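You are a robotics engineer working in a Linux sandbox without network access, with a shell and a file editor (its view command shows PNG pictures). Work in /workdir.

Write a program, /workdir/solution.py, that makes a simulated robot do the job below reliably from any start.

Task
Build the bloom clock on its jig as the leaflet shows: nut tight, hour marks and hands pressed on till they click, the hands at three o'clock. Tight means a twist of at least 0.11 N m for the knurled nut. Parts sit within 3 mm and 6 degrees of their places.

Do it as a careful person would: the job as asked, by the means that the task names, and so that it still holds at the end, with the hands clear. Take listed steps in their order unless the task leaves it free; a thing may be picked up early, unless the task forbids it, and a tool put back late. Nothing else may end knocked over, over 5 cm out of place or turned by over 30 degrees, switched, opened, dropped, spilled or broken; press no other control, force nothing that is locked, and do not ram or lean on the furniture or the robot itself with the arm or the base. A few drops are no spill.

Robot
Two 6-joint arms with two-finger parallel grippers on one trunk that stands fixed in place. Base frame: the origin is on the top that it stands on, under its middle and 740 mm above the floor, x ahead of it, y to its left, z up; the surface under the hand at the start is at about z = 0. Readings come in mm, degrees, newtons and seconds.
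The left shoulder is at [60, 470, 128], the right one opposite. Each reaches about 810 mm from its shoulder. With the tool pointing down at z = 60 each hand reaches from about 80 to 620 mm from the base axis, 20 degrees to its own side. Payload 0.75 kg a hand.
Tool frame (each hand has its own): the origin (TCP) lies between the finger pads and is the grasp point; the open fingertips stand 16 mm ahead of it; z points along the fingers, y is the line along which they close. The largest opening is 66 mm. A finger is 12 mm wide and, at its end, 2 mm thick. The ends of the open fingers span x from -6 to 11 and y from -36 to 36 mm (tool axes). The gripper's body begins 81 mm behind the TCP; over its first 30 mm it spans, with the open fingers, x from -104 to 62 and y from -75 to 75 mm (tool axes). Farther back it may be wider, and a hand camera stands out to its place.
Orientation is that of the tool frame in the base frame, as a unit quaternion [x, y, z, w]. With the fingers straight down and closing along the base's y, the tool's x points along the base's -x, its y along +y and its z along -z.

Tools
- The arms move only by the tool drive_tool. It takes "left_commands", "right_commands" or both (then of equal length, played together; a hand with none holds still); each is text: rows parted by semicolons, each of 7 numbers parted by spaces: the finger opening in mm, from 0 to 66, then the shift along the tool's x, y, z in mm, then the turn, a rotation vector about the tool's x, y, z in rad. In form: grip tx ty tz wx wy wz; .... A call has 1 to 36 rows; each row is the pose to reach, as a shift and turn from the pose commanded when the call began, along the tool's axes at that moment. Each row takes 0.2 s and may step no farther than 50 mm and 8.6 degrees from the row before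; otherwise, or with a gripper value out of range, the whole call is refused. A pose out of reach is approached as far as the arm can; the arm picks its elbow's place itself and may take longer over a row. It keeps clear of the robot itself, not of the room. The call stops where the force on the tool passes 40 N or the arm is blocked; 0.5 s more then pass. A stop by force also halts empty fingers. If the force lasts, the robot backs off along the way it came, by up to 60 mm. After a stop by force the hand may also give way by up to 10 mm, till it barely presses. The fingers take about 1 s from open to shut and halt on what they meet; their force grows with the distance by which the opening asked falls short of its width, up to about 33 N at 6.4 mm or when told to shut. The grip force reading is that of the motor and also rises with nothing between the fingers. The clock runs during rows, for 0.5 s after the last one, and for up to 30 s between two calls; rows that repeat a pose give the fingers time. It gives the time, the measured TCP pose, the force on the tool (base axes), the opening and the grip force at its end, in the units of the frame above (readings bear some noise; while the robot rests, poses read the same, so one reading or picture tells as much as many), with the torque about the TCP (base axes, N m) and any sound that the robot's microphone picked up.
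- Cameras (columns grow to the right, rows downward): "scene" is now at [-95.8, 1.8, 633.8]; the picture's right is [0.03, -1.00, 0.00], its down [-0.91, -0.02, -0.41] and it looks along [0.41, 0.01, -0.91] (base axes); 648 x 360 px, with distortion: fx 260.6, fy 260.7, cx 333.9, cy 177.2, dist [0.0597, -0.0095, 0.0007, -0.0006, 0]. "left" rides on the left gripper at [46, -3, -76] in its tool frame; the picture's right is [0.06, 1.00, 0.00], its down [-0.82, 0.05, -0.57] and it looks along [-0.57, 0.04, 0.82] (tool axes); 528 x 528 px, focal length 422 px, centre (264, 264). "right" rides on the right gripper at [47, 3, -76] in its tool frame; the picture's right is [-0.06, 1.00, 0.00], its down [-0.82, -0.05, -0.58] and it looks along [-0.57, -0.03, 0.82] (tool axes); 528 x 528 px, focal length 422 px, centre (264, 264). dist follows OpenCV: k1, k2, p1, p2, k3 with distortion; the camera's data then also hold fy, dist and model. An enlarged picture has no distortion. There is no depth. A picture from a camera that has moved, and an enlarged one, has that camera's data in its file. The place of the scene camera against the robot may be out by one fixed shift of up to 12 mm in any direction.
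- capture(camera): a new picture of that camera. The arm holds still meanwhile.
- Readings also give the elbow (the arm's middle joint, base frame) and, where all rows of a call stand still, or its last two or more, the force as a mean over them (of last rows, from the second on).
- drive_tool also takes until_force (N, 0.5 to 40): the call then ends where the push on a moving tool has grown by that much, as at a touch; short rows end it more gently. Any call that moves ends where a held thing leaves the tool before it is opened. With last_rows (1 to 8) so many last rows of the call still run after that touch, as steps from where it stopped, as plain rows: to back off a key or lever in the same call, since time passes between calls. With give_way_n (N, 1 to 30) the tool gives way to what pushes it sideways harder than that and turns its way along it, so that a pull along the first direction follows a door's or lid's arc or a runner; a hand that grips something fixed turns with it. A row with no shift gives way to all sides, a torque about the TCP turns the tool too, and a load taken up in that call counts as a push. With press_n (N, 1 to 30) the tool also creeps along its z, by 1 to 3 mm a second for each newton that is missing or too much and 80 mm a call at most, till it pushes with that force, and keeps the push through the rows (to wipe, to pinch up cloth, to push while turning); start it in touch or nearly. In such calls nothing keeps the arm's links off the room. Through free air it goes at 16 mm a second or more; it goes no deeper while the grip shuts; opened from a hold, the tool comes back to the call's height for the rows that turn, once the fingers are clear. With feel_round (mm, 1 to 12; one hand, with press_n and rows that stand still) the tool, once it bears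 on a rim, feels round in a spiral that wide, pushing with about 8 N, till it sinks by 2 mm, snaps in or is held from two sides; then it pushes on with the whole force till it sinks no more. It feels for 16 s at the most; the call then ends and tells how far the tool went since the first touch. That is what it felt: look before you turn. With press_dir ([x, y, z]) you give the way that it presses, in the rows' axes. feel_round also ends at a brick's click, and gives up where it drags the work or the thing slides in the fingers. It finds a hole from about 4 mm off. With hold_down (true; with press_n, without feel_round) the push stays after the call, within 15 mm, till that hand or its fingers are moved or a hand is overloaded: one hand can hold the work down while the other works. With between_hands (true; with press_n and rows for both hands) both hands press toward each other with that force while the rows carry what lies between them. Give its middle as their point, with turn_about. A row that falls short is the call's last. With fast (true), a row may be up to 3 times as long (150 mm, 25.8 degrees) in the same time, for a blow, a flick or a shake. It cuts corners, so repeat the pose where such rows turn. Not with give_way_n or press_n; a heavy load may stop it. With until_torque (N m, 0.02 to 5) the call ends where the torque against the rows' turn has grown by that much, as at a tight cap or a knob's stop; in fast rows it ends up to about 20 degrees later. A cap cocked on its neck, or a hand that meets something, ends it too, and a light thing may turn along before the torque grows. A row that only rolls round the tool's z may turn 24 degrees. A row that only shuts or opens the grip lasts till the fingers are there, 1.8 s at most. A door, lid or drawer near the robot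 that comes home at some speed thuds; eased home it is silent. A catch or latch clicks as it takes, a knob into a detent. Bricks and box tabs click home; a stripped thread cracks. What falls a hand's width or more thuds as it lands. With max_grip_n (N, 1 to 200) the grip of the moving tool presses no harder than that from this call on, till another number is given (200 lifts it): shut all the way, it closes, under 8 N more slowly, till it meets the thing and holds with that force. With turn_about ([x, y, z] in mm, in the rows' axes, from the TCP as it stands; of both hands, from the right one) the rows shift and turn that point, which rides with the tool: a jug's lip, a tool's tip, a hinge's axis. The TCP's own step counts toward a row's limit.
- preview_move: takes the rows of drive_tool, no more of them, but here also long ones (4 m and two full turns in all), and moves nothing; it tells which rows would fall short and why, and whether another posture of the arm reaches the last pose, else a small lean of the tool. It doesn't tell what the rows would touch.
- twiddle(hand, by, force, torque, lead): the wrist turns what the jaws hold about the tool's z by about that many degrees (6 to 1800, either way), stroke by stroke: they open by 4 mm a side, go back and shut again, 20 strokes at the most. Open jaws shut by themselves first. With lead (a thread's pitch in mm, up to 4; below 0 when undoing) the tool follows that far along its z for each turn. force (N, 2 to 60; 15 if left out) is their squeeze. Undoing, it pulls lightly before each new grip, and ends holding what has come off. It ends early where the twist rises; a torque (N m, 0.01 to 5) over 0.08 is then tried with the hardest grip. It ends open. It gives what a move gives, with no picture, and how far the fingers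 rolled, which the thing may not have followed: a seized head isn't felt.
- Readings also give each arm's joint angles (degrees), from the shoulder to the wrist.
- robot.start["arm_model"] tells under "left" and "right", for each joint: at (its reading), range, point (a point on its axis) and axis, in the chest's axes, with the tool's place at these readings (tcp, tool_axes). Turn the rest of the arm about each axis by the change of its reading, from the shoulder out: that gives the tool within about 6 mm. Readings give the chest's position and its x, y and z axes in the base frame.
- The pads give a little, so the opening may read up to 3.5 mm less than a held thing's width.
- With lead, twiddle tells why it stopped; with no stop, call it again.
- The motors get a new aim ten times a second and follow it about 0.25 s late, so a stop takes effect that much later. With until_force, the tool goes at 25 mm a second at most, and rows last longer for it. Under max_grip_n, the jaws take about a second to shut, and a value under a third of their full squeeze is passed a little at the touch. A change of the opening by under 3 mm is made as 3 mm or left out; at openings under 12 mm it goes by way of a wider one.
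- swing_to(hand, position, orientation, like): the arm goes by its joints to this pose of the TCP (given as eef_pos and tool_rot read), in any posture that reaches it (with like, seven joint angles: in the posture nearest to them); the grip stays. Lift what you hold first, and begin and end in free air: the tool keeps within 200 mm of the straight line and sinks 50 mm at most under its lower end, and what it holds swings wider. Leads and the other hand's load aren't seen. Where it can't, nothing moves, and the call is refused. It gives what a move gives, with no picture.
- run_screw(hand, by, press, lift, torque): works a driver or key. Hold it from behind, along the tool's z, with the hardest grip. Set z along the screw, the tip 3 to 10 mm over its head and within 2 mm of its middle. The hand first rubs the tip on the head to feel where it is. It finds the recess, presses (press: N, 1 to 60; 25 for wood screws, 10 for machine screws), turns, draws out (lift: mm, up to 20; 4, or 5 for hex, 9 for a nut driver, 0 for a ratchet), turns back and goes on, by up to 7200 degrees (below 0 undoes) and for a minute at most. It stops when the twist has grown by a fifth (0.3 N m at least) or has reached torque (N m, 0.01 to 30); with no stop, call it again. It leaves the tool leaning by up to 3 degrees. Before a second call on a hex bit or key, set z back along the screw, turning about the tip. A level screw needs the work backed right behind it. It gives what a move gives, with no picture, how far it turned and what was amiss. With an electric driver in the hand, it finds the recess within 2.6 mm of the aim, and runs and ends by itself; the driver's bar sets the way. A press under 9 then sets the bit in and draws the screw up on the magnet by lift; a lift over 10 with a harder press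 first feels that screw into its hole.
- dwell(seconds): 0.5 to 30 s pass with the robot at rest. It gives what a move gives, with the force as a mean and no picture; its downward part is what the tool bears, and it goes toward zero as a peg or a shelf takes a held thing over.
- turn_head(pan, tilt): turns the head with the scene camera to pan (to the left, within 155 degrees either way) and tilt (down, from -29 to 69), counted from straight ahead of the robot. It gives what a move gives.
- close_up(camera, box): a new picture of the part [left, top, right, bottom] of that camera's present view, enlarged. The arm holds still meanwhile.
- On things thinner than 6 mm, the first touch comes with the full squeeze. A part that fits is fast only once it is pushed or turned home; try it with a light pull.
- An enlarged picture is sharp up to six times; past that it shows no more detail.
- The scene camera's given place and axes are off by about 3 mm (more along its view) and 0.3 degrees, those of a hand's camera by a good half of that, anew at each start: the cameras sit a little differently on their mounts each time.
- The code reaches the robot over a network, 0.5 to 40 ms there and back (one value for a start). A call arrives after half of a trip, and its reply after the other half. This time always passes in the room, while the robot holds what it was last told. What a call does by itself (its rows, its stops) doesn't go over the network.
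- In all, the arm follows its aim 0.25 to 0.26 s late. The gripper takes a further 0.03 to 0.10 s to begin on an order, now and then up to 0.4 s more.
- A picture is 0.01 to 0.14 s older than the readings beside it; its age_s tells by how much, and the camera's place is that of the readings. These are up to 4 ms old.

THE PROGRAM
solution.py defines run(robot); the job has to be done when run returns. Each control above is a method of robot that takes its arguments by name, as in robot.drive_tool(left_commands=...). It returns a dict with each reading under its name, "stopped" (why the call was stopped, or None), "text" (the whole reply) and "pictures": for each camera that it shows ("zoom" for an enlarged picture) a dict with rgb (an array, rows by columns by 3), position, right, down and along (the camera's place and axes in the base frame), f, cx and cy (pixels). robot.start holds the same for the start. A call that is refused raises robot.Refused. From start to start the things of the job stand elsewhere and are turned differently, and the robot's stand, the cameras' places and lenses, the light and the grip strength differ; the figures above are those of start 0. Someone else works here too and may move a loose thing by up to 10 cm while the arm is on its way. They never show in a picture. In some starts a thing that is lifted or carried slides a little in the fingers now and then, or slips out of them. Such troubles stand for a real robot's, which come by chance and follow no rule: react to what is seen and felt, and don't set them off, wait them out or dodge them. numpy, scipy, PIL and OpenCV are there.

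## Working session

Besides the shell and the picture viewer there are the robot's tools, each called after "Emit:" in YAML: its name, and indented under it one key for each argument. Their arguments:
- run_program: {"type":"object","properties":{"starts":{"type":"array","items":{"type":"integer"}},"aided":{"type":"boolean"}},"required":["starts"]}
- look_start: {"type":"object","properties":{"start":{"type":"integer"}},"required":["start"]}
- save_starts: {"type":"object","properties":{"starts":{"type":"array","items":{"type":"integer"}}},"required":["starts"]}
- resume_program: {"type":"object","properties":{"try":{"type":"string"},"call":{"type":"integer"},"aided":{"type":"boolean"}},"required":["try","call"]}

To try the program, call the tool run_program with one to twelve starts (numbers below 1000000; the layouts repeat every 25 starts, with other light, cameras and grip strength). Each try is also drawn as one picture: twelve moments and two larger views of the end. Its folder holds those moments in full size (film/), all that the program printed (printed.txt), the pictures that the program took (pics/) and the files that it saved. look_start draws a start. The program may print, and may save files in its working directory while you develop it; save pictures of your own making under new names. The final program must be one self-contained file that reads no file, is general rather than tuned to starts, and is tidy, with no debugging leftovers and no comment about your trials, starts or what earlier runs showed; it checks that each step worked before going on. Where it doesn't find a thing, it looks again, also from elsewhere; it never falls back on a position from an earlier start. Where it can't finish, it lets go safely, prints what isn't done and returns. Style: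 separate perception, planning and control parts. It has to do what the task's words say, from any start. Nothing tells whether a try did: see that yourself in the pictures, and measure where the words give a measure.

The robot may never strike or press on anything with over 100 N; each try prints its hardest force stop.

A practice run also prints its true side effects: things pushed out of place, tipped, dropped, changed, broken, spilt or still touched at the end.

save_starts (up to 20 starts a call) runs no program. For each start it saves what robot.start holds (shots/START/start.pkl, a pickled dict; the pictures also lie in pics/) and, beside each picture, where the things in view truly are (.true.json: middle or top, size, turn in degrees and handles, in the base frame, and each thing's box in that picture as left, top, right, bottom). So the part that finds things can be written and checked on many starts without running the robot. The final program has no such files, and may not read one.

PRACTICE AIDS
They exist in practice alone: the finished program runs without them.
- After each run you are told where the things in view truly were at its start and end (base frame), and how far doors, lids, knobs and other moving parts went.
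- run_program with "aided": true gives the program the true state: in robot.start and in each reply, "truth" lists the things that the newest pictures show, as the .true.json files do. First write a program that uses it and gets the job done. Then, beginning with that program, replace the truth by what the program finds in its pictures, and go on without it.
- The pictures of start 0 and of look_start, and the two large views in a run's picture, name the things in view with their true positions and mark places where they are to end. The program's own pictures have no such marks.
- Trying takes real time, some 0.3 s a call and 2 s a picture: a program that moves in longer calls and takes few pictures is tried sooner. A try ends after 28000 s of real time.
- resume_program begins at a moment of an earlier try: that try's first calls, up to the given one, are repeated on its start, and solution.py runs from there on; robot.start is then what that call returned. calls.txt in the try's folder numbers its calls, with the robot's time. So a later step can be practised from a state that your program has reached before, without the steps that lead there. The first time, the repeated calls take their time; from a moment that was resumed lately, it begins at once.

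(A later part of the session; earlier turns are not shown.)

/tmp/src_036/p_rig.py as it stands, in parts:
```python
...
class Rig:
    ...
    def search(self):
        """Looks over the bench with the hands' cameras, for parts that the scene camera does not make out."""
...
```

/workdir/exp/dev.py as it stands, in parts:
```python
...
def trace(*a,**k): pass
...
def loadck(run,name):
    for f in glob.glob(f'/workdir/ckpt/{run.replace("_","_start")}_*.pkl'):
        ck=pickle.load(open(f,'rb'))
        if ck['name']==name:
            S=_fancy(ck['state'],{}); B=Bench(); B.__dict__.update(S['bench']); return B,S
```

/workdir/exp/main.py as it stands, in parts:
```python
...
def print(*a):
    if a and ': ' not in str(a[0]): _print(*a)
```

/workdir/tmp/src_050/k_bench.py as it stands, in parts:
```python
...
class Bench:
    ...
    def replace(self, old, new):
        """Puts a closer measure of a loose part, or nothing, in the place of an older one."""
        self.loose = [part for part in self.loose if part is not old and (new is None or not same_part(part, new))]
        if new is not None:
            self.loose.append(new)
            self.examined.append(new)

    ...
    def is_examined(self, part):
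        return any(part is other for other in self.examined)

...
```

```bash
cd /workdir; awk '/checkpoint small mark 5/{f=1} f' runs/050_start68/trace.txt | cut -c1-210 | head -60
```

```text
== checkpoint small mark 5 call 829 t=1054.9
202 t=1058 survey n=[4. 0. 0. 0. 1. 1. 0.] board=[ 395.25 -282.67   -0.07]
203 t=1063 examine small mark [ 251.78 -330.1    -0.  ] tilt 0.0 [(0.6, 'sm', 98), (0.97, 'sm', 0), (0.63, 'sm', 86), (0.48, 'sm', 98), ('free', 0.97, 0.97, (0.1))] d=[-2.27  1.94 -0.  ] [0. 0. 0.]
204 t=1068 hover small mark [ 251.65 -330.36   -0.  ] tilt 0.0 [(0.99, 'sm', 0)] d=[-0.14 -0.26  0.  ] [0. 0. 0.] lean=10.05 pitch=10.0
205 t=1079 settle ok=1.0 secs=9.0 miss=[ 0.23 -0.05  0.44]
206 t=1080 gripped opening=11.8 off=[-0.12  0.18  0.47]
207 t=1082 held small mark [ 250.74 -331.53   26.51] tilt 0.2 [0.98, 0.98, 0.98] d=[-0.19 -0.17  0.04] [-0.07  0.23 -0.  ]
208 t=1087 held small mark [321.14  15.43  81.05] tilt 0.3 [1.0, 1.0, 1.0] d=[ 0.11  0.06 -0.26] [-0.25  0.07  0.  ]
209 t=1087 hole hour=8.0 d=[-1.32 -0.33 -0.1 ] pitch=10.31
210 t=1096 settle ok=1.0 secs=6.7 miss=[-0.08 -0.15 -1.88]
211 t=1098 sunk off=[-0.08  0.22  2.14]
212 t=1100 push force=10.0 F=[ -4.7 -11.3  -0.1] p=[312.71   4.24  59.54]
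213 t=1100 pushed off=[-0.2   0.05 -0.44] clicks=1.0
== checkpoint small mark 6 call 879 t=1104.4
214 t=1108 survey n=[3. 0. 0. 0. 1. 1. 0.] board=[ 395.21 -282.66   -0.03]
215 t=1113 examine NONE small mark [ 401.75 -130.17   65.02] [(0.0, 'la', 89), (0.0, 'sm', 43), (0.0, 'sm', 92), (0.0, 'sm', 42), ('free', 0.0, 0.0, (-1.5))]
216 t=1117 examine small mark [ 386.72 -122.4    59.53] tilt 6.9 [((0.24), 'sm', 92), ((0.25), 'sm', 93), ((0.76), 'sm', 7), ((0.32), 'sm', 17), ((0.36), 'sm', 18), ((0.63), 'sm', 15), ((0.55), 'sm', 143), ((0.
217 t=1128 hover small mark [ 386.69 -122.41   59.53] tilt 6.9 [(0.72, 'sm', 7)] d=[-0.03 -0.01 -0.  ] [0. 0. 0.] lean=12.58 pitch=18.0
218 t=1134 settle ok=1.0 secs=3.4 miss=[-0.18 -0.43 -0.25]
219 t=1135 gripped opening=11.8 off=[ 0.31  0.42 -0.4 ]
220 t=1137 held small mark [ 386.94 -124.24   79.91] tilt 7.3 [0.96, 0.96, 0.96] d=[ 1.69 -2.43  0.07] [  0.09 -12.56   0.  ]
221 t=1142 TROUBLE why=an arm was stopped: stopped in row 15 (right hand): the held thing left the tool; the commanded pose is now the measured one
222 t=1149 survey n=[8. 2. 0. 0. 1. 1. 1.] board=[ 395.71 -282.68   -0.09]
223 t=1156 examine NONE small mark [311.93  21.5    0.  ] [(0.0, 'la', 45), (0.0, 'sm', 47), (0.0, 'sm', 44), (0.0, 'la', 48), ('free', 0.0, 0.0, (-0.9))]
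224 t=1161 examine NONE small mark [311.93  21.5    0.  ] [((0.0), 'sm', 32), ((0.0), 'sm', 43), ((0.0), 'sm', 25), ((0.0), 'sm', 42), ((0.0), 'sm', 21), ((0.0), 'sm', 74), ((0.0), 'sm', 38), ((0.0), 'sm', 4), 
225 t=1174 examine NONE small mark [ 291.65 -112.93   65.02] [(0.0, 'sm', 93), (0.0, 'sm', 46), (0.0, 'sm', 37), (0.0, 'sm', 45), ('free', 0.0, 0.0, (-0.3))]
226 t=1178 examine NONE small mark [ 291.65 -112.93   65.02] [((0.0), 'sm', 65), ((0.0), 'sm', 63), ((0.0), 'sm', 66), ((0.0), 'sm', 63), ((0.0), 'sm', 72), ((0.0), 'sm', 53), ((0.0), 'sm', 48), ((0.0), 'sm', 8
227 t=1188 examine NONE small mark [363.58 -76.71  65.02] [(0.0, 'la', 45), (0.0, 'la', 46), (0.0, 'sm', 43), (0.0, 'la', 47), ('free', 0.0, 0.0, (7.0))]
228 t=1191 examine NONE small mark [363.58 -76.71  65.02] [((0.0), 'sm', 83), ((0.0), 'sm', 37), ((0.0), 'sm', 73), ((0.0), 'sm', 42), ((0.0), 'sm', 24), ((0.0), 'sm', 86), ((0.0), 'sm', 30), ((0.0), 'sm', 7), 
229 t=1201 examine NONE small mark [ 328.76 -101.99   65.02] [(0.0, 'la', 41), (0.0, 'sm', 45), (0.0, 'sm', 43), (0.0, 'la', 94), ('free', 0.0, 0.0, (-1.3))]
230 t=1205 examine NONE small mark [ 328.76 -101.99   65.02] [((0.0), 'sm', 38), ((0.0), 'sm', 35), ((0.0), 'sm', 26), ((0.0), 'sm', 56), ((0.0), 'sm', 38), ((0.0), 'sm', 41), ((0.0), 'sm', 36), ((0.0), 'sm', 3
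231 t=1215 examine NONE small mark [267.97 -88.83   0.  ] [(0.0, 'sm', 92), (0.0, 'sm', 38), (0.0, 'sm', 39), (0.0, 'sm', 91), ('free', 0.0, 0.0, (4.9))]
232 t=1219 examine NONE small mark [267.97 -88.83   0.  ] [((0.0), 'la', 37), ((0.0), 'la', 25), ((0.0), 'sm', 65), ((0.0), 'la', 36), ((0.0), 'sm', 36), ((0.0), 'sm', 27), ((0.0), 'la', 57), ((0.0), 'sm', 36),
233 t=1230 examine NONE small mark [ 288.22 -112.72   12.  ] [(0.0, 'la', 45), (0.0, 'la', 0), (0.0, 'sm', 96), (0.0, 'la', 44), ('free', 0.0, 0.0, (-2.7))]
234 t=1235 examine NONE small mark [ 288.22 -112.72   12.  ] [((0.0), 'sm', 19), ((0.0), 'sm', 36), ((0.0), 'sm', 23), ((0.0), 'sm', 15), ((0.0), 'sm', 27), ((0.0), 'sm', 13), ((0.0), 'sm', 52), ((0.0), 'sm', 3
235 t=1246 examine small mark [ 403.24 -167.76    0.  ] tilt 0.0 [(0.97, 'sm', 0), (0.61, 'sm', 87), (0.63, 'sm', 87), (0.61, 'sm', 86), ('free', 0.97, 0.99, (-1.0))] d=[-0.76 -0.43  0.  ] [0. 0. 0.]
236 t=1252 hover small mark [ 403.49 -167.89    0.  ] tilt 0.0 [(0.99, 'sm', 0)] d=[ 0.25 -0.13  0.  ] [0. 0. 0.] lean=18.22 pitch=18.0
237 t=1261 settle ok=1.0 secs=6.7 miss=[-0.14 -0.3  -0.24]
238 t=1262 gripped opening=11.8 off=[-0.48 -0.07 -0.09]
239 t=1265 held small mark [ 403.97 -167.71   24.43] tilt 0.7 [1.0, 1.0, 1.0] d=[0.02 0.17 0.01] [0.52 0.31 0.  ]
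240 t=1269 held small mark [420.54 -15.35  80.58] tilt 0.2 [0.98, 0.98, 0.98] d=[ 0.   -0.02 -0.03] [-0.06  0.04 -0.  ]
241 t=1269 TROUBLE why=an hour's hole is not to be seen
242 t=1271 held small mark [420.53 -16.46 123.29] tilt 0.5 [1.0, 1.0, 1.0] d=[ 0.  0. -0.] [-0.02 -0.01  0.  ]
243 t=1273 held small mark [420.59 -13.81  80.68] tilt 0.1 [1.0, 1.0, 1.0] d=[-0.   -0.01  0.  ] [ 0.01  0.01 -0.  ]
244 t=1273 TROUBLE why=an hour's hole is not to be seen
245 t=1275 held small mark [419.51 -14.34 125.97] tilt 0.4 [0.98, 0.98, 0.98] d=[ 0.01  0.01 -0.02] [-0.    0.01  0.  ]
246 t=1277 held small mark [421.47 -15.28  77.97] tilt 0.2 [1.0, 1.0, 1.0] d=[ 0.   -0.01  0.  ] [-0.02  0.   -0.  ]
247 t=1277 TROUBLE why=an hour's hole is not to be seen
248 t=1280 held small mark [421.02 -15.5  121.56] tilt 0.3 [1.0, 1.0, 1.0] d=[-0.  0.  0.] [ 0.   -0.01  0.  ]
249 t=1282 held small mark [419.74 -14.19  78.86] tilt 0.0 [1.0, 1.0, 1.0] d=[-0. -0.  0.] [-0.01  0.01 -0.  ]
250 t=1282 TROUBLE why=an hour's hole is not to be seen
251 t=1284 held small mark [419.31 -14.17 121.56] tilt 0.3 [1.0, 1.0, 1.0] d=[-0.  0. -0.] [ 0.02 -0.    0.  ]
252 t=1286 held small mark [420.81 -14.96  77.37] tilt 0.3 [0.98, 0.98, 0.98] d=[ 0.01 -0.   -0.01] [-0.04 -0.    0.  ]
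253 t=1286 TROUBLE why=an hour's hole is not to be seen
254 t=1288 held small mark [419.85 -15.75 120.25] tilt 0.5 [1.0, 1.0, 1.0] d=[ 0.    0.01 -0.02] [ 0.02  0.01 -0.  ]
255 t=1290 held small mark [419.8  -15.    82.36] tilt 0.1 [1.0, 1.0, 1.0] d=[-0.01 -0.02  0.02] [-0.02 -0.    0.  ]
256 t=1290 TROUBLE why=an hour's hole is not to be seen
257 t=1293 held small mark [419.37 -15.34 126.27] tilt 0.4 [0.98, 0.98, 0.98] d=[-0.  0.  0.] [ 0.02 -0.01  0.  ]
258 t=1295 held small mark [421.79 -15.4   80.95] tilt 0.1 [0.98, 0.98, 0.98] d=[ 0.  0. -0.] [-0.01 -0.    0.  ]
259 t=1295 TROUBLE why=an hour's hole is not to be seen
```

```bash
cd /workdir; awk '/checkpoint small mark 8/{f=1} f' runs/050_start53/trace.txt | cut -c1-210 | head -60
```

```text
== checkpoint small mark 8 call 960 t=1171.5
250 t=1176 survey n=[0. 0. 0. 0. 1. 1. 0.] board=[ 403.67 -283.2    -0.01]
251 t=1183 examine hour hand [ 194.38 -304.95    0.  ] tilt 0.0 [(0.97, 'ho', 0), (0.97, 'ho', 0), (0.97, 'ho', 0), (0.97, 'ho', 0), ('free', 0.97, 0.97, (-0.5))] d=[-0.63  0.26  0.  ] [0.  0.  0.2]
252 t=1185 hover hour hand [ 194.61 -304.87    0.  ] tilt 0.0 [(0.96, 'ho', 0)] d=[0.23 0.08 0.  ] [ 0.    0.   -0.07] lean=9.94 pitch=10.0
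253 t=1190 settle ok=1.0 secs=2.3 miss=[0.11 0.   0.02]
254 t=1191 gripped opening=12.9 off=[-0.08  0.05  0.05]
255 t=1194 held hour hand [ 195.26 -305.51   26.99] tilt 0.8 [1.0, 1.0, 1.0] d=[ 0.1  -0.18 -0.15] [ 0.06 -0.5  -0.66]
256 t=1198 held hour hand [365.26 -48.37 101.88] tilt 0.6 [0.99, 0.99, 0.99] d=[ 0.   -0.11 -0.  ] [ 0.09 -0.3  -0.18]
257 t=1198 shaft movement [358.94 -59.71  40.  ] tilt 0.0 [0.99, 0.99, 0.99] d=[ 0.23 -0.57  0.  ] [0. 0. 0.] share=0.96
258 t=1200 settle ok=1.0 secs=0.0 miss=[ 0.14  0.31 -1.12]
259 t=1208 settle ok=1.0 secs=6.9 miss=[-0.06 -0.06 -4.72]
260 t=1210 sunk off=[ 0.03 -0.08  7.06]
261 t=1216 sunk off=[-0.02 -0.67  0.5 ]
262 t=1216 held hour hand [359.02 -60.25  75.39] tilt 0.6 [0.97, 0.97, 0.97] d=[ 0.11  0.13 -0.12] [0.6  0.7  0.11]
263 t=1218 push force=10.0 F=[-3.  -6.1  3.4] p=[358.74 -60.16  74.52]
264 t=1218 pushed off=[-0.19 -0.45 -0.48] clicks=1.0
== checkpoint hour hand call 1009 t=1222.4
265 t=1226 survey n=[0. 0. 0. 0. 0. 1. 0.] board=[ 403.67 -283.2     0.01]
266 t=1231 examine minute hand [ 217.15 -537.45    0.  ] tilt 0.0 [(0.93, 'mi', 0), (0.93, 'mi', 0), (0.93, 'mi', 0), (0.94, 'mi', 0), ('free', 0.94, 0.93, (-0.5))] d=[-0.69  0.13  0.  ] [ 0.    0.   -0.39]
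267 t=1236 hover minute hand [ 217.2  -537.27    0.  ] tilt 0.0 [(0.91, 'mi', 0)] d=[0.05 0.18 0.  ] [ 0.    0.   -0.02] lean=10.1 pitch=10.0
268 t=1243 settle ok=1.0 secs=4.6 miss=[-0.16  0.28 -0.2 ]
269 t=1244 gripped opening=12.9 off=[ 0.18 -0.36 -0.27]
270 t=1247 held minute hand [ 216.84 -536.99   28.07] tilt 0.3 [0.96, 0.96, 0.96] d=[ 0.41 -0.   -0.22] [-0.24  0.04  0.54]
271 t=1251 held minute hand [378.69 -60.03 106.87] tilt 0.5 [0.44, 0.44, 0.93] d=[ 0.08 -0.02 -0.22] [-0.02  0.4   5.91]
272 t=1256 held minute hand [377.85 -61.91 102.17] tilt 0.2 [0.94, 0.94, 0.94] d=[-0.03  0.03  0.05] [0.21 0.01 0.02]
273 t=1256 shaft movement [358.49 -60.16  40.  ] tilt 0.0 [0.94, 0.94, 0.94] d=[-0.45 -0.44  0.  ] [0. 0. 0.] share=0.86
274 t=1265 settle ok=1.0 secs=6.9 miss=[-0.24 -0.53 -5.1 ]
275 t=1267 sunk off=[0.05 0.16 2.69]
276 t=1269 sunk off=[0.03 0.19 0.52]
277 t=1269 held minute hand [358.35 -59.95  84.23] tilt 1.2 [0.88, 0.88, 0.88] d=[-0.16  0.02  0.41] [-0.28  0.24  0.14]
278 t=1271 push force=10.0 F=[-0.6 -1.3  7. ] p=[358.22 -59.84  83.76]
279 t=1274 push force=15.0 F=[-6.6 -8.6 -0.4] p=[358.07 -60.18  80.15]
280 t=1276 push force=20.0 F=[-1.6 -3.1  4.6] p=[358.18 -60.27  78.85]
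281 t=1276 pushed off=[-0.31 -0.11 -4.45] clicks=1.0
== checkpoint minute hand call 1062 t=1280.5
282 t=1284 over large mark [283.81 -60.59  59.35] tilt 0.0 [1.0, np.float32(1.0)] d=[-0.98 -1.52 -0.75] [0. 0. 0.]
283 t=1284 over large mark [ 358.06 -134.25   59.65] tilt 0.0 [1.0, np.float32(1.0)] d=[-0.7  -1.   -0.37] [0. 0. 0.]
284 t=1284 over large mark [431.81 -59.78  59.61] tilt 0.0 [0.9491525423728814, np.float32(1.0)] d=[-0.45 -0.23 -0.28] [0. 0. 0.]
285 t=1284 over large mark [357.9   13.93  58.91] tilt 0.0 [1.0, np.float32(1.0)] d=[-1.31 -0.17 -1.09] [0. 0. 0.]
286 t=1284 over small mark [ 394.99 -124.18   59.76] tilt 0.0 [1.0, np.float32(1.0)] d=[-0.25  0.1  -0.18] [0. 0. 0.]
287 t=1284 over small mark [293.71 -97.44  59.73] tilt 0.0 [1.0, np.float32(1.0)] d=[-0.54 -0.9  -0.31] [0. 0. 0.]
288 t=1284 over small mark [ 320.81 -124.4    59.91] tilt 0.0 [1.0, np.float32(1.0)] d=[-0.36 -0.82 -0.1 ] [0. 0. 0.]
289 t=1284 over small mark [293.51 -23.5   59.36] tilt 0.0 [1.0, np.float32(1.0)] d=[-0.92 -0.2  -0.67] [0. 0. 0.]
290 t=1284 over small mark [422.4  -96.96  59.39] tilt 0.0 [1.0, np.float32(1.0)] d=[-0.85 -0.32 -0.58] [0. 0. 0.]
291 t=1284 over small mark [320.57   3.83  59.26] tilt 0.0 [1.0, np.float32(1.0)] d=[-0.81  0.25 -0.68] [0. 0. 0.]
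292 t=1284 over small mark [421.77 -22.77  59.58] tilt 0.0 [1.0, np.float32(1.0)] d=[-0.44 -0.52 -0.33] [0. 0. 0.]
293 t=1284 over small mark [394.79   4.27  59.25] tilt 0.0 [1.0, np.float32(1.0)] d=[-0.89 -0.26 -0.71] [0. 0. 0.]
294 t=1284 over hour hand [358.68 -60.41  74.41] tilt 0.0 [(0.73, 'ho', 0), (0.72, 'ho', 0), (0.74, 'ho', 0), (0.72, 'ho', 0)] d=[-0.25 -0.7  -0.59] [0.  0.  0.3]
295 t=1284 over minute hand [358.72 -60.16  82.62] tilt 0.0 [(0.96, 'mi', 0), (0.96, 'mi', 0), (0.96, 'mi', 0), (0.71, 'mi', 0)] d=[ 0.23 -0.   -0.68] [0.   0.   5.94]
296 t=1284 TROUBLE why=a minute hand is not to be seen in its place
297 t=1284 over large mark [283.81 -60.58  59.35] tilt 0.0 [1.0, np.float32(1.0)] d=[-0.99 -1.51 -0.74] [0. 0. 0.]
298 t=1284 over large mark [ 358.07 -134.26   59.63] tilt 0.0 [1.0, np.float32(1.0)] d=[-0.69 -1.   -0.38] [0. 0. 0.]
299 t=1284 over large mark [431.8  -59.79  59.62] tilt 0.0 [0.9491525423728814, np.float32(1.0)] d=[-0.46 -0.24 -0.26] [0. 0. 0.]
300 t=1284 over large mark [357.89  13.93  58.88] tilt 0.0 [1.0, np.float32(1.0)] d=[-1.32 -0.18 -1.12] [0. 0. 0.]
301 t=1284 over small mark [ 395.   -124.17   59.75] tilt 0.0 [1.0, np.float32(1.0)] d=[-0.24  0.11 -0.18] [0. 0. 0.]
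302 t=1284 over small mark [293.71 -97.44  59.75] tilt 0.0 [1.0, np.float32(1.0)] d=[-0.54 -0.9  -0.3 ] [0. 0. 0.]
303 t=1284 over small mark [ 320.81 -124.39   59.92] tilt 0.0 [1.0, np.float32(1.0)] d=[-0.36 -0.81 -0.09] [0. 0. 0.]
304 t=1284 over small mark [293.51 -23.51  59.36] tilt 0.0 [1.0, np.float32(1.0)] d=[-0.92 -0.2  -0.67] [0. 0. 0.]
305 t=1284 over small mark [422.38 -96.96  59.38] tilt 0.0 [1.0, np.float32(1.0)] d=[-0.87 -0.32 -0.6 ] [0. 0. 0.]
306 t=1284 over small mark [320.57   3.82  59.27] tilt 0.0 [1.0, np.float32(1.0)] d=[-0.81  0.24 -0.67] [0. 0. 0.]
```

```bash
cd /workdir; cat > tmp/hs.py <<'E'
import glob,re
for f in sorted(glob.glob('runs/04[3-7]_start*/trace.txt')+glob.glob('runs/050_start*/trace.txt')):
    kind=None; push=[]; out=[]
    for l in open(f):
        m=re.search(r' held (\w+ \w+|\w+) ',l)
        if m: kind=m[1]
        m=re.search(r'push force=([\d.]+)',l)
        if m: push.append(int(float(m[1])))
        m=re.search(r'pushed off=\[(.*?)\] clicks=([-\d.]+)',l)
        if m:
            z=float(m[1].split()[2])
            if 'hand' in kind or z<-2 or m[2]!='1.0': out.append(f'{kind[:2]}{push[-1:]}{z:.1f}'+('' if m[2]=='1.0' else '!'))
            push=[]
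        if ' tap ' in l: out.append('TAP')
        m=re.search(r'over (\w+) hand .*\[ *[-\d.]+ +[-\d.]+ +([-\d.]+) *\]$',l.strip())
        if m and not any(o.startswith('@'+m[1][0]) for o in out): out.append(f'@{m[1][0]}{float(m[2]):.1f}')
    print(f[5:-10].replace('_start','/'),*out)
E
python3 tmp/hs.py
```

```text
043/0 la[15]-2.4 ho[15]-0.8 mi[10]-0.5
043/10 ho[10]-0.6 mi[10]-0.4
043/11 la[15]-3.4 ho[10]-0.7 mi[15]-2.6
043/12 la[15]-2.4 ho[10]-1.0 mi[15]-0.9
043/13 ho[10]-1.3 mi[10]-1.1
043/2 la[10]-2.1 ho[10]-0.8 mi[10]-1.0
043/8 la[15]-2.4 ho[10]-1.1 mi[10]-0.9
043/9 la[15]-2.1 sm[15]-2.4 ho[10]-0.5 mi[15]-3.0
044/14 la[20]-1.3! TAP mi[10]-1.2 @m-0.1
044/15 ho[10]-0.5 @h-0.4
044/16 ho[10]1.9 mi[10]2.2 @h-1.0 @m-0.0
044/17 la[20]-1.5! TAP ho[10]-0.9 mi[10]-0.6 @h0.4 @m0.0
044/18 sm[10]-2.5 sm[20]-1.9! TAP mi[10]1.7 @m0.6
044/19
045/3 ho[10]-1.1
045/7 ho[10]-0.9
046/26 sm[15]-2.1 ho[10]-0.6 mi[10]-0.4 @h-0.5 @m0.2
046/28 sm[20]-0.6! TAP ho[10]-0.5 mi[10]1.0 @h0.1 @m-0.1
046/29 sm[20]-1.9! TAP ho[10]-0.0 mi[15]-1.2 @h-1.7 @m-0.2
046/30
046/31 ho[10]-0.6 mi[10]0.9 @h-0.1 @m-0.3
046/32 ho[15]-1.0 mi[10]-0.6 @h2.3 @m-0.2
046/39 la[20]-1.9! TAP sm[20]-1.4! TAP sm[20]-3.8 sm[15]-2.2 ho[10]-1.5 mi[]-1.3 @h-0.1 @m-0.1
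046/40 ho[10]-0.5 mi[10]-0.5 @h-0.9 @m0.6
046/41 ho[10]-0.6 mi[10]-0.5 @h0.3 @m-0.4
046/42 ho[10]-0.7 mi[10]0.4 @h-0.5 @m0.2
046/43 sm[15]-2.2 ho[10]0.2 mi[10]-0.3 @h-0.7 @m-0.3
046/44 ho[15]-1.8 mi[10]-1.0 @h0.0 @m0.2
047/50 ho[15]-1.1 mi[10]-0.5 @h0.2 @m-0.3
047/52 ho[10]-1.2 mi[10]-0.8 @h0.4 @m0.0
047/55 ho[10]-0.8 mi[10]-0.5 @h-0.4 @m0.0
047/58 ho[15]-1.3 mi[10]-0.1 @h-0.8 @m-0.2
047/59 la[10]-2.1 ho[10]-1.1 mi[10]-3.2 @h0.5 @m-0.7
047/60 la[15]-2.0 ho[10]-0.7 mi[10]-0.3 @h0.5 @m0.5
047/61 ho[10]-0.9 mi[10]-0.8 @h0.4 @m-0.1
047/62 ho[15]-0.9 mi[15]-1.1 @h0.7 @m0.9
047/63 ho[15]-1.5 mi[10]-0.6 @h-0.2 @m0.2
047/76 ho[10]-0.7 mi[10]0.0 @h-0.4 @m-0.1
047/78 ho[10]-0.7 mi[10]1.4 @h-0.3 @m-0.8
047/80 la[20]-1.5! TAP sm[15]-2.2 ho[10]-1.1 mi[15]-1.8 @h-1.1 @m-0.2
050/51 sm[15]-2.0 sm[20]-2.2 ho[10]-1.1 mi[10]-1.0 @h-0.3 @m0.5
050/53 sm[20]-0.8! TAP ho[10]-0.5 mi[20]-4.5 @h0.3 @m5.9
050/54 sm[20]-1.4! ho[10]-0.5 mi[10]-0.8 @h-0.1 @m0.9
050/56 ho[10]-0.8 mi[10]0.9 @h1.2 @m-0.2
050/57 ho[10]-1.1 mi[10]-0.9 @h2.5 @m0.1
050/64 ho[10]-1.1 mi[10]-0.6 @h-0.3 @m-0.4
050/65 ho[15]-1.7 mi[10]-0.5 @h-0.0 @m-0.1
050/66 sm[10]-2.2
050/67 ho[10]-0.6 mi[10]0.6 @h-0.4 @m-0.1
050/68 sm[15]-2.7
050/69 ho[10]-1.1 mi[10]-0.9 @h-0.2 @m0.3
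050/75 ho[10]-1.4 mi[10]-0.9 @h0.3 @m-0.1
```

```bash
cd /workdir; awk '/checkpoint small mark 7/{f=1} f' runs/050_start66/trace.txt | grep -v "search at" | cut -c1-230 | head -24; grep -c "" runs/050_start66/trace.txt; grep TROUBLE runs/050_start66/trace.txt | cut -c1-150; cat src/l_transfer.py
```

```text
== checkpoint small mark 7 call 859 t=1082.2
221 t=1086 survey n=[1. 0. 0. 0. 1. 1. 2.] board=[ 355.89 -288.49   -1.21]
222 t=1086 awkward p=[ 295.   -278.08    6.5 ] axis=[-1.    0.01 -0.  ]
223 t=1121 hover small mark [ 295.23 -278.14    6.5 ] tilt 91.3 [(1.0, 'sm', 91)] d=[ 0.23 -0.07  0.  ] [0.1  1.17 0.  ] lean=40.83 pitch=49.18
224 t=1125 settle ok=1.0 secs=2.3 miss=[ 0.12  0.2  -0.53]
225 t=1126 gripped opening=11.5 off=[-0.22 -0.53 -0.33]
226 t=1128 aside p=[ 295.   -278.08    6.5 ] axis=[-1.    0.01 -0.  ]
227 t=1134 held small mark [ 470.68 -442.37   26.45] tilt 89.1 [1.0, 1.0, 1.0] d=[-0.03 -0.04  0.11] [ 1.49  1.   -0.  ]
228 t=1146 survey n=[1. 0. 0. 0. 1. 1. 2.] board=[ 355.85 -288.49   -1.17]
229 t=1151 examine small mark [ 468.41 -440.65    6.5 ] tilt 90.3 [(1.0, 'sm', 90), (0.0, 'sm', 88), (0.0, 'sm', 93), (0.0, 'sm', 0), ('free', 1.0, 1.0, (-0.6))] d=[  1.66 -10.3    6.5 ] [-69.48  69.53  69.1 ]
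230 t=1151 awkward p=[ 468.41 -440.65    6.5 ] axis=[ 0.    1.   -0.01]
231 t=1186 hover small mark [ 468.45 -440.14    6.5 ] tilt 90.2 [(0.97, 'sm', 90)] d=[0.04 0.51 0.  ] [-0.18 -0.12 -0.  ] lean=40.75 pitch=49.31
232 t=1193 settle ok=1.0 secs=4.6 miss=[ 0.09 -0.28 -0.17]
233 t=1194 gripped opening=11.5 off=[ 0.02 -0.06 -0.39]
234 t=1196 aside p=[ 468.41 -440.65    6.5 ] axis=[ 0.    1.   -0.01]
235 t=1198 held small mark [ 470.47 -443.35   25.5 ] tilt 89.8 [0.98, 0.98, 0.98] d=[ 0.02 -0.33  0.02] [ 0.56  0.07 -0.  ]
236 t=1210 survey n=[1. 0. 0. 0. 1. 1. 2.] board=[ 355.84 -288.48   -1.18]
237 t=1214 examine small mark [ 467.84 -440.6     6.5 ] tilt 90.3 [(1.0, 'sm', 90), (0.0, 'sm', 96), (0.0, 'sm', 91), (1.0, 'sm', 93), ('free', 1.0, 1.0, (-0.4))] d=[  1.5  -10.28   6.5 ] [-69.27  69.68  68.88]
238 t=1214 awkward p=[ 467.84 -440.6     6.5 ] axis=[ 0.01  1.   -0.01]
239 t=1249 hover small mark [ 468.21 -440.2     6.5 ] tilt 90.3 [(0.97, 'sm', 90)] d=[0.37 0.4  0.  ] [-0.16 -0.03 -0.  ] lean=41.02 pitch=49.32
240 t=1260 settle ok=1.0 secs=8.0 miss=[ 0.29  0.2  -0.22]
241 t=1261 gripped opening=11.5 off=[-0.13 -0.52 -0.03]
242 t=1263 aside p=[ 467.84 -440.6     6.5 ] axis=[ 0.01  1.   -0.01]
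243 t=1265 held small mark [ 469.92 -443.23   25.73] tilt 89.9 [0.98, 0.98, 0.98] d=[-0.25 -0.25  0.05] [ 0.19  0.09 -0.  ]
760
284 t=1605 TROUBLE why=the small mark can't be brought to its place
349 t=2132 TROUBLE why=the small mark can't be brought to its place
414 t=2656 TROUBLE why=the small mark can't be brought to its place
479 t=3178 TROUBLE why=the small mark can't be brought to its place
544 t=3692 TROUBLE why=the small mark can't be brought to its place
609 t=4198 TROUBLE why=the small mark can't be brought to its place
674 t=4724 TROUBLE why=the small mark can't be brought to its place
739 t=5228 TROUBLE why=the small mark can't be brought to its place


# ======================================================================================
# Planning: grasps and transfers
# ======================================================================================

# How a part is to be taken: the tool's pose in the part's frame, and the fingers' opening on the way in.
Grasp = namedtuple("Grasp", "tool opening")
HOVER = 28.0
RELEASE = 8.0
# The ways in which a hand can lean to tip a part over.
TIPPINGS = [tool_turn(0, pitch) @ rot_x(roll) for pitch in range(-42, 50, 7) for roll in (-42, -33, 0, 33, 42)]


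def round_corners(part):
    """Points on the edges of a part's round pieces."""
    return apply(part.frame, np.concatenate(bodies_of(part.kind)[:len(PIECES[part.kind])]))


def width_of(held):
    """How wide a part in the tool frame is between the fingers."""
    return np.ptp(round_corners(held)[:, 1])


def squared(held):
    """A round part in the tool frame, turned about its axis so that its y lies across the fingers."""
    if held.kind not in ROUND:
        return held
    return Part(held.kind, held.frame @ pose(rotation=rot_z(heading(held.frame[1]) - 90)))


def spins_of(frame):
    """The turns about a levelled frame's axis at which the fingers close about level."""
    return range(0, 360, 15) if abs(frame[2, 2]) > 0.8 else (0, 180)


def equivalents(kind, frame):
    """The frames in which a part would sit the same."""
    spins = spins_of(frame) if kind in ROUND else range(0, 360, 90 if kind == "movement" else 360)
    return [frame @ pose(rotation=rot_z(spin)) for spin in spins]


def tool_on(kind, spin, pitch):
    """The tool's pose in a part's frame, with the fingertips as far down its sides as they may be."""
    grip, turn, slant = GRIPS[kind], tool_turn(spin, pitch), wrap(pitch, 180)
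    if abs(slant) > 62:
        return pose(grip.middle * UP - turn @ (FINGERTIPS - 2 * UP), turn)
    aside = -2.6 if kind == "nut" and pitch == 0 else np.clip(-slant / 22, -2, 2)
    beyond = grip.middle - grip.lowest - (5 - abs(aside)) * abs(np.sin(np.radians(slant)))
    return pose((grip.middle + beyond * np.sign(turn[2, 2])) * UP - turn @ (FINGERTIPS + [aside, 0, 0]), turn)


def approach(tool):
    """The poses by which a hand comes to a grasp and leaves it."""
    return [backed(tool, distance) for distance in (0, 10, HOVER)] + [shifted(tool, HOVER * UP)]


def hover_over(tool, rise):
    """A pose this much higher, and shifted so that the hand's camera sees past what it holds."""
    sight = tool[:3, :3] @ SIGHT
    away = unit(tool[:3, 0] * [-1, -1, 0])
    return shifted(tool, rise * UP + 21 * sight[2] ** 2 * away * (1 if sight @ away > -0.1 else -1))


def pose_cost(base, tool):
    """How awkward a tool pose is; infinite if it can't be had."""
    lean = angle_between(tool[:3, 2], -UP)
    joints = posture(base, tool) if lean < 61 else None
    return np.inf if joints is None else strain(joints) + (lean / 25) ** 2


def sight_cost(kind, spin):
    """A clock hand is best held with its blade aslant toward the camera, where it shows and hides nothing."""
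    aslant = abs(wrap(spin))
    return 0 if kind not in BLADE_LENGTH or 105 <= aslant <= 150 else 2 if aslant in (0, 90) else np.inf


def room_cost(solids, base, tools, opening):
    """How cramped the first of some poses is; infinite if the hand can't be at each of them."""
    postures = [posture(base, tool) for tool in (shifted(tools[0], 5 * UP), *tools)]
    if any(joints is None for joints in postures):
        return np.inf
    if any(clearance(solids, base, joints, opening + 2, None, 1) < 0.5 for joints in postures[1:]):
        return np.inf
    return 4 - clearance(solids, base, postures[0], opening + 12, None, 4)


def plan_seating(solids, base, held, seats, slack=0.0):
    """Of the seats, listed with a cost each, the best one for a part that is held so, and its whole cost."""
    back = inverse(held.frame)

    def room(seat):
        tool = shifted(seat @ back, slack * UP)
        tools = [tool, backed(tool, HOVER / 2), backed(tool, HOVER), hover_over(tool, 20 + GATES[held.kind][0][0])]
        return room_cost(solids, base, tools, width_of(held) + RELEASE)

    options = [(cost + pose_cost(base, frame @ back), frame) for cost, seat in seats for frame in equivalents(held.kind, seat)]
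    return cheapest(by_cost(options, room))


def plan_grasps(solids, base, part, seats, final=True):
    """Ways to take a part, with their costs, so that it can be brought to one of the seats, final ones or not."""
    kind, frame = part
    steep = kind in MARKS and (tilt_of(frame) > 15 or any(tilt_of(seat) > 15 for _, seat in seats))
    pitches = range(-175, 181, 5) if steep else {sense * pitch for pitch in (0, 10, 18, 25, 32, 39, 46) for sense in (-1, 1)}
    seatings = {}

    def rest_of_cost(option):
        spin, pitch, opening = option
        key = (pitch, 0 if kind in ROUND else spin)
        if key not in seatings:
            seatings[key] = plan_seating(solids, base, Part(kind, inverse(tool_on(kind, key[1], pitch))), seats)[0]
        if seatings[key] == np.inf:
            return np.inf
        return seatings[key] + room_cost(solids, base, approach(frame @ tool_on(kind, spin, pitch)), opening)

    poses = [(pose_cost(base, frame @ tool_on(kind, spin, pitch)) + (sight_cost(kind, spin) if final else 0), spin, pitch)
             for spin in spins_of(frame) for pitch in pitches]
    options = [(cost + extra, (spin, pitch, GRIPS[kind].width + gap))
               for cost, spin, pitch in poses for gap, extra in ((12, 0), (6, 2))]
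    return ((cost, Grasp(tool_on(kind, spin, pitch), opening)) for cost, (spin, pitch, opening) in by_cost(options, rest_of_cost))


def upset(part):
    """How far a part that is let go so is from coming to stand upright."""
    fall = middle_of(part)[2] - corners_of(part)[:, 2].min()
    return tilt_of(part.frame) / 3 + fall / 2 + 20 * part.frame[2, 0] ** 4 * (part.kind in BLADE_LENGTH)


def plan_rough_grasps(solids, base, part):
    """Any holds on a part for which there is room, with their costs; those by which it can be tipped upright come first."""
    corners, options = round_corners(part), []
    for yaw, pitch in product(range(0, 360, 10), (0, -15, 15, -30, 30, -41, 41, 48)):
        turn = tool_turn(yaw, pitch)
        across = (corners - middle_of(part)) @ turn[:, 1]
        tips = middle_of(part) + turn[:, 1] * (across.max() + across.min()) / 2
        tips[2] = corners[:, 2].min() + 0.3 * np.ptp(corners[:, 2]) + 4 * abs(np.sin(np.radians(pitch)))
        askew = abs(wrap(angle_between(turn[:, 1], part.frame[:3, 2]), 90))
        cost = askew / 2 + min(upset(Part(part.kind, pose(rotation=tipping @ turn.T) @ part.frame)) for tipping in TIPPINGS)
        for aside, gap in product((0, -2.5, 2.5, -4.5, 4.5), (9, 4.5)):
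            tool = pose(tips - turn @ (FINGERTIPS + [aside, 0, 0]), turn)
            grasp = Grasp(inverse(part.frame) @ tool, np.ptp(across) + gap)
            options.append((cost + pose_cost(base, tool) + abs(aside) - gap / 3, grasp))
    solids = solids + part_solids(part)[len(PIECES[part.kind]):]
    return by_cost(options, lambda grasp: room_cost(solids, base, approach(part.frame @ grasp.tool), grasp.opening))


def plan_tap(solids, base, top, opening):
    """The tool pose that sets the corners of both fingertips on a point."""
    tools = [pose(top - turn @ FINGER_CORNER, turn) for turn in (tool_turn(yaw, 8) for yaw in range(0, 360, 15))]
    options = [(pose_cost(base, tool), tool) for tool in tools]
    _, tool = cheapest(by_cost(options, lambda tool: room_cost(solids, base, approach(tool), opening)))
    if tool is None:
        raise Trouble("there is no room to press from above")
    return tool


def free_spots(things, eye, count):
    """Places on the table, well apart, that are roomy, handy for the right arm and in the scene camera's sight."""
    points = np.array(list(product(range(130, 471, 20), range(-430, 31, 20), [10.0])))
    points = points[np.linalg.norm((points - SHOULDER["right"])[:, :2], axis=1) > 250]
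    room = np.min([thing.distance(points) for thing in things], 0)
    worth = np.minimum(room, 110) - 0.15 * np.abs(np.linalg.norm((points - SHOULDER["right"])[:, :2], axis=1) - 340)
    spots = []
    for index in np.argsort(-worth):
        apart = all(flat_distance(points[index], spot) > 90 for spot in spots)
        if len(spots) < count and apart and room[index] > 35 and in_sight(things, eye, points[index], 8):
            spots.append(points[index] * [1, 1, 0])
    if not spots:
        raise Trouble("there is no free spot on the table")
    return spots


def ways_to_lay(kind, turns, height, things, eye):
    """A part with each of some turns, this high over each free spot of the table where it has room."""
    parts = [resting(kind, spot, height, turn) for spot in free_spots(things, eye, 3) for turn in turns]
    points = np.concatenate([part_balls(part)[:, :3] for part in parts])
    gaps = np.min([thing.distance(points) for thing in things], 0).reshape(len(parts), -1).min(1)
    return [part for part, gap in zip(parts, gaps) if gap > 10]


def ways_to_rest(kind, things, eye):
    """Ways to lay a part on the table so that it stays."""
    turns = [rot_z(way) for way in range(0, 360, 45 if kind in BLADE_LENGTH else 360)]
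    return ways_to_lay(kind, turns + [rot_z(way) @ rot_y(90) for way in range(0, 360, 45) if kind in MARKS], 0, things, eye)


def ways_to_tip(held, things, eye):
    """Ways to let go of a part, as it is held, just over the table."""
    turns = [rot_z(way) @ tipping @ held.frame[:3, :3] for way in range(0, 360, 45) for tipping in TIPPINGS]
    return ways_to_lay(held.kind, turns, 1.5, things, eye)


def plan_stopovers(bench, eye, base, kind, seats, without=()):
    """Ways to lay a part on the table from which an arm can take it on to one of the seats, with a cost each."""
    solids, parts = bench.solids(without), ways_to_rest(kind, bench.things(without), eye)
    stops = [(cheapest(plan_grasps(solids, base, part, seats))[0], part.frame) for part in parts]
    return [(cost, frame) for cost, frame in stops if cost < np.inf]
```

```bash
cd /workdir; grep -h " survey " runs/050_start66/trace.txt | cut -c1-60 | head -24; sed -n 120,170p src/k_bench.py; cat > tmp/c3.py <<'E'
exec(open('/workdir/exp/dev.py').read())
B,S=loadck('050_66','small mark 7')
for p in B.loose: print(p.kind,p.frame[:3,3],B.is_examined(p))
print([ (p.kind[:2],p.frame[:2,3].round()) for p in B.fitted])
E
python3 tmp/c3.py; for f in runs/050*/trace.txt runs/047*/trace.txt; do awk '/checkpoint movement/{f=1} f' $f | grep " survey " | grep -vc " 0\.\] board"; done | tr '\n' ' '
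```

```text
  1 t=135 survey n=[8. 4. 1. 1. 1. 1. 1.] board=[ 357.21 -28
 13 t=179 survey n=[8. 4. 1. 1. 1. 1. 0.] board=[ 357.19 -28
 28 t=221 survey n=[8. 4. 0. 1. 1. 1. 0.] board=[ 357.2  -28
 36 t=271 survey n=[8. 4. 0. 1. 1. 1. 0.] board=[ 357.19 -28
 84 t=624 survey n=[8. 4. 0. 0. 1. 1. 0.] board=[ 357.09 -28
 97 t=661 survey n=[8. 3. 0. 0. 1. 1. 0.] board=[ 356.85 -28
110 t=704 survey n=[8. 2. 0. 0. 1. 1. 0.] board=[ 356.9  -28
122 t=748 survey n=[8. 1. 0. 0. 1. 1. 0.] board=[ 356.84 -28
134 t=786 survey n=[8. 0. 0. 0. 1. 1. 0.] board=[ 356.77 -28
146 t=821 survey n=[7. 0. 0. 0. 1. 1. 1.] board=[ 356.35 -28
158 t=861 survey n=[6. 0. 0. 0. 1. 1. 1.] board=[ 356.05 -28
172 t=906 survey n=[5. 0. 0. 0. 1. 1. 2.] board=[ 356.06 -28
184 t=950 survey n=[4. 0. 0. 0. 1. 1. 2.] board=[ 356.   -28
196 t=995 survey n=[3. 0. 0. 0. 1. 1. 2.] board=[ 355.9  -28
209 t=1040 survey n=[2. 0. 0. 0. 1. 1. 2.] board=[ 355.9  -2
221 t=1086 survey n=[1. 0. 0. 0. 1. 1. 2.] board=[ 355.89 -2
228 t=1146 survey n=[1. 0. 0. 0. 1. 1. 2.] board=[ 355.85 -2
236 t=1210 survey n=[1. 0. 0. 0. 1. 1. 2.] board=[ 355.84 -2
244 t=1277 survey n=[1. 0. 0. 0. 1. 1. 2.] board=[ 355.85 -2
252 t=1341 survey n=[1. 0. 0. 0. 1. 1. 2.] board=[ 355.8  -2
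260 t=1409 survey n=[1. 0. 0. 0. 1. 1. 2.] board=[ 355.86 -2
268 t=1477 survey n=[1. 0. 0. 0. 1. 1. 2.] board=[ 355.84 -2
276 t=1542 survey n=[1. 0. 0. 0. 1. 1. 2.] board=[ 355.81 -2
285 t=1612 survey n=[1. 0. 0. 0. 1. 1. 2.] board=[ 355.87 -2

    def room(self):
        """The robot's own feet, the bounds of the work place and the leaflet."""
        solids = [Solid.drum(pose(), 45, 0, 700, 10)]
        solids += [Solid.drum(pose(shoulder * [1, 1, 0]), radius, 0, top, 5) for shoulder in SHOULDER.values()
                   for radius, top in ((103, 20), (80, 165))]
        if self.jig is not None:
            solids += [Solid(self.jig, [[0, 1, 0, WALL_Y]], margin=10),
                       Solid(self.jig, [[0, -1, 0, -NEIGHBOUR_Y], [0, 0, 1, 25]], margin=5),
                       Solid(self.jig @ pose(NEIGHBOUR_LEAFLET), [[*rot_y(25) @ [-1, 0, 0], 0], [0, -1, 0, 0]], margin=5)]
        if self.leaflet is not None:
            solids.append(Solid(self.leaflet, [[*rot_y(LEAFLET_LEAN) @ [-1, 0, 0], 0], [0, 0, 1, LEAFLET_HEIGHT],
                                               [0, 1, 0, LEAFLET_HALF_WIDTH + 8], [0, -1, 0, LEAFLET_HALF_WIDTH + 8]], margin=5))
        return solids

    def solids(self, without=(), face=True):
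        """All obstacles but some parts."""
        return self.things(without, face) + [Solid(pose(), [[0, 0, 1, 0]])]

    def things(self, without=(), face=True):
        """The same but for the table."""
        solids = self.room()
        if self.jig is not None:
            solids += [Solid.drum(self.jig, JIG_RADIUS, 0, JIG_TOP),
                       Solid.box(self.jig, (-NEST_OUTER, -NEST_OUTER, 0), (NEST_OUTER, NEST_OUTER, NEST_TOP))]
            solids += [Solid.drum(self.jig @ pose(place), POST_RADIUS, 0, POST_TOP) for place in circle(POST_CIRCLE, 0, 6)]
        if self.board is not None:
            solids += [Solid.box(self.board, (-BOARD_HALF[0], -BOARD_HALF[1], 0), (*BOARD_HALF, BOARD_TOP)),
                       Solid.drum(self.board @ pose(BOARD_POST), 6, 0, WASHER_REST)]
        if self.face_rest is not None:
            solids.append(Solid.drum(self.face_rest, FACE_REST_RADIUS, 0, FACE_REST_TOP))
        if self.face is not None and face:
            solids.append(Solid.drum(self.face, FACE_RADIUS, -FACE_THICKNESS, 0))
        for parts, margin in ((self.loose, 1.5), (self.fitted, 0.0)):
            solids += [solid for part in parts if not any(part is other for other in without) for solid in part_solids(part, margin)]
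        return solids


def clearance(solids, base, joints, opening, held=None, enough=30.0):
    """How near an arm comes to obstacles, counted up to what is enough; `held` is a part in its tool frame."""
    elbow, wrist, tool = arm_chain(base, joints)
    balls = hand_balls(round(opening))
    if held is not None:
        balls = np.concatenate([balls, part_balls(held)])
    points = np.concatenate([apply(tool, balls[:, :3]), np.linspace(elbow, wrist, 8)])
    radii = np.r_[balls[:, 3], np.full(8, LINK_RADIUS)]
    # Only what comes near a few large balls round the hand has to be looked at closely.
    coarse = np.concatenate([apply(tool, [[0, 0, 0], [-15, 0, -110]]), np.linspace(elbow, wrist, 4)])
    sizes = np.array([100, 130, 90, 90, 90, 90])
    return min([enough] + [(solid.distance(points) - radii).min() for solid in solids
                           if (solid.distance(coarse) - sizes).min() < enough])
minute hand [ 235.61 -419.23    0.  ] False
hour hand [ 141.56 -211.07   -0.  ] False
movement [ 334.81 -113.07   64.98] False
movement [271.92 -22.64  12.  ] False
small mark [ 295.   -278.08    6.5 ] True
[('mo', array([306., -62.])), ('wa', array([306., -63.])), ('nu', array([308., -61.])), ('la', array([ 308., -135.])), ('la', array([233., -61.])), ('la', array([381., -60.])), ('la', array([306.,  13.])), ('sm', array([ 271., -126.])), ('sm', array([243., -99.])), ('sm', array([372., -97.])), ('sm', array([242., -25.])), ('sm', array([269.,   2.])), ('sm', array([370., -23.])), ('sm', array([343.,   3.]))]
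0 0 0 0 12 0 0 70 0 1 0 0 0 0 0 0 0 0 0 0 0 0 0 0 
```

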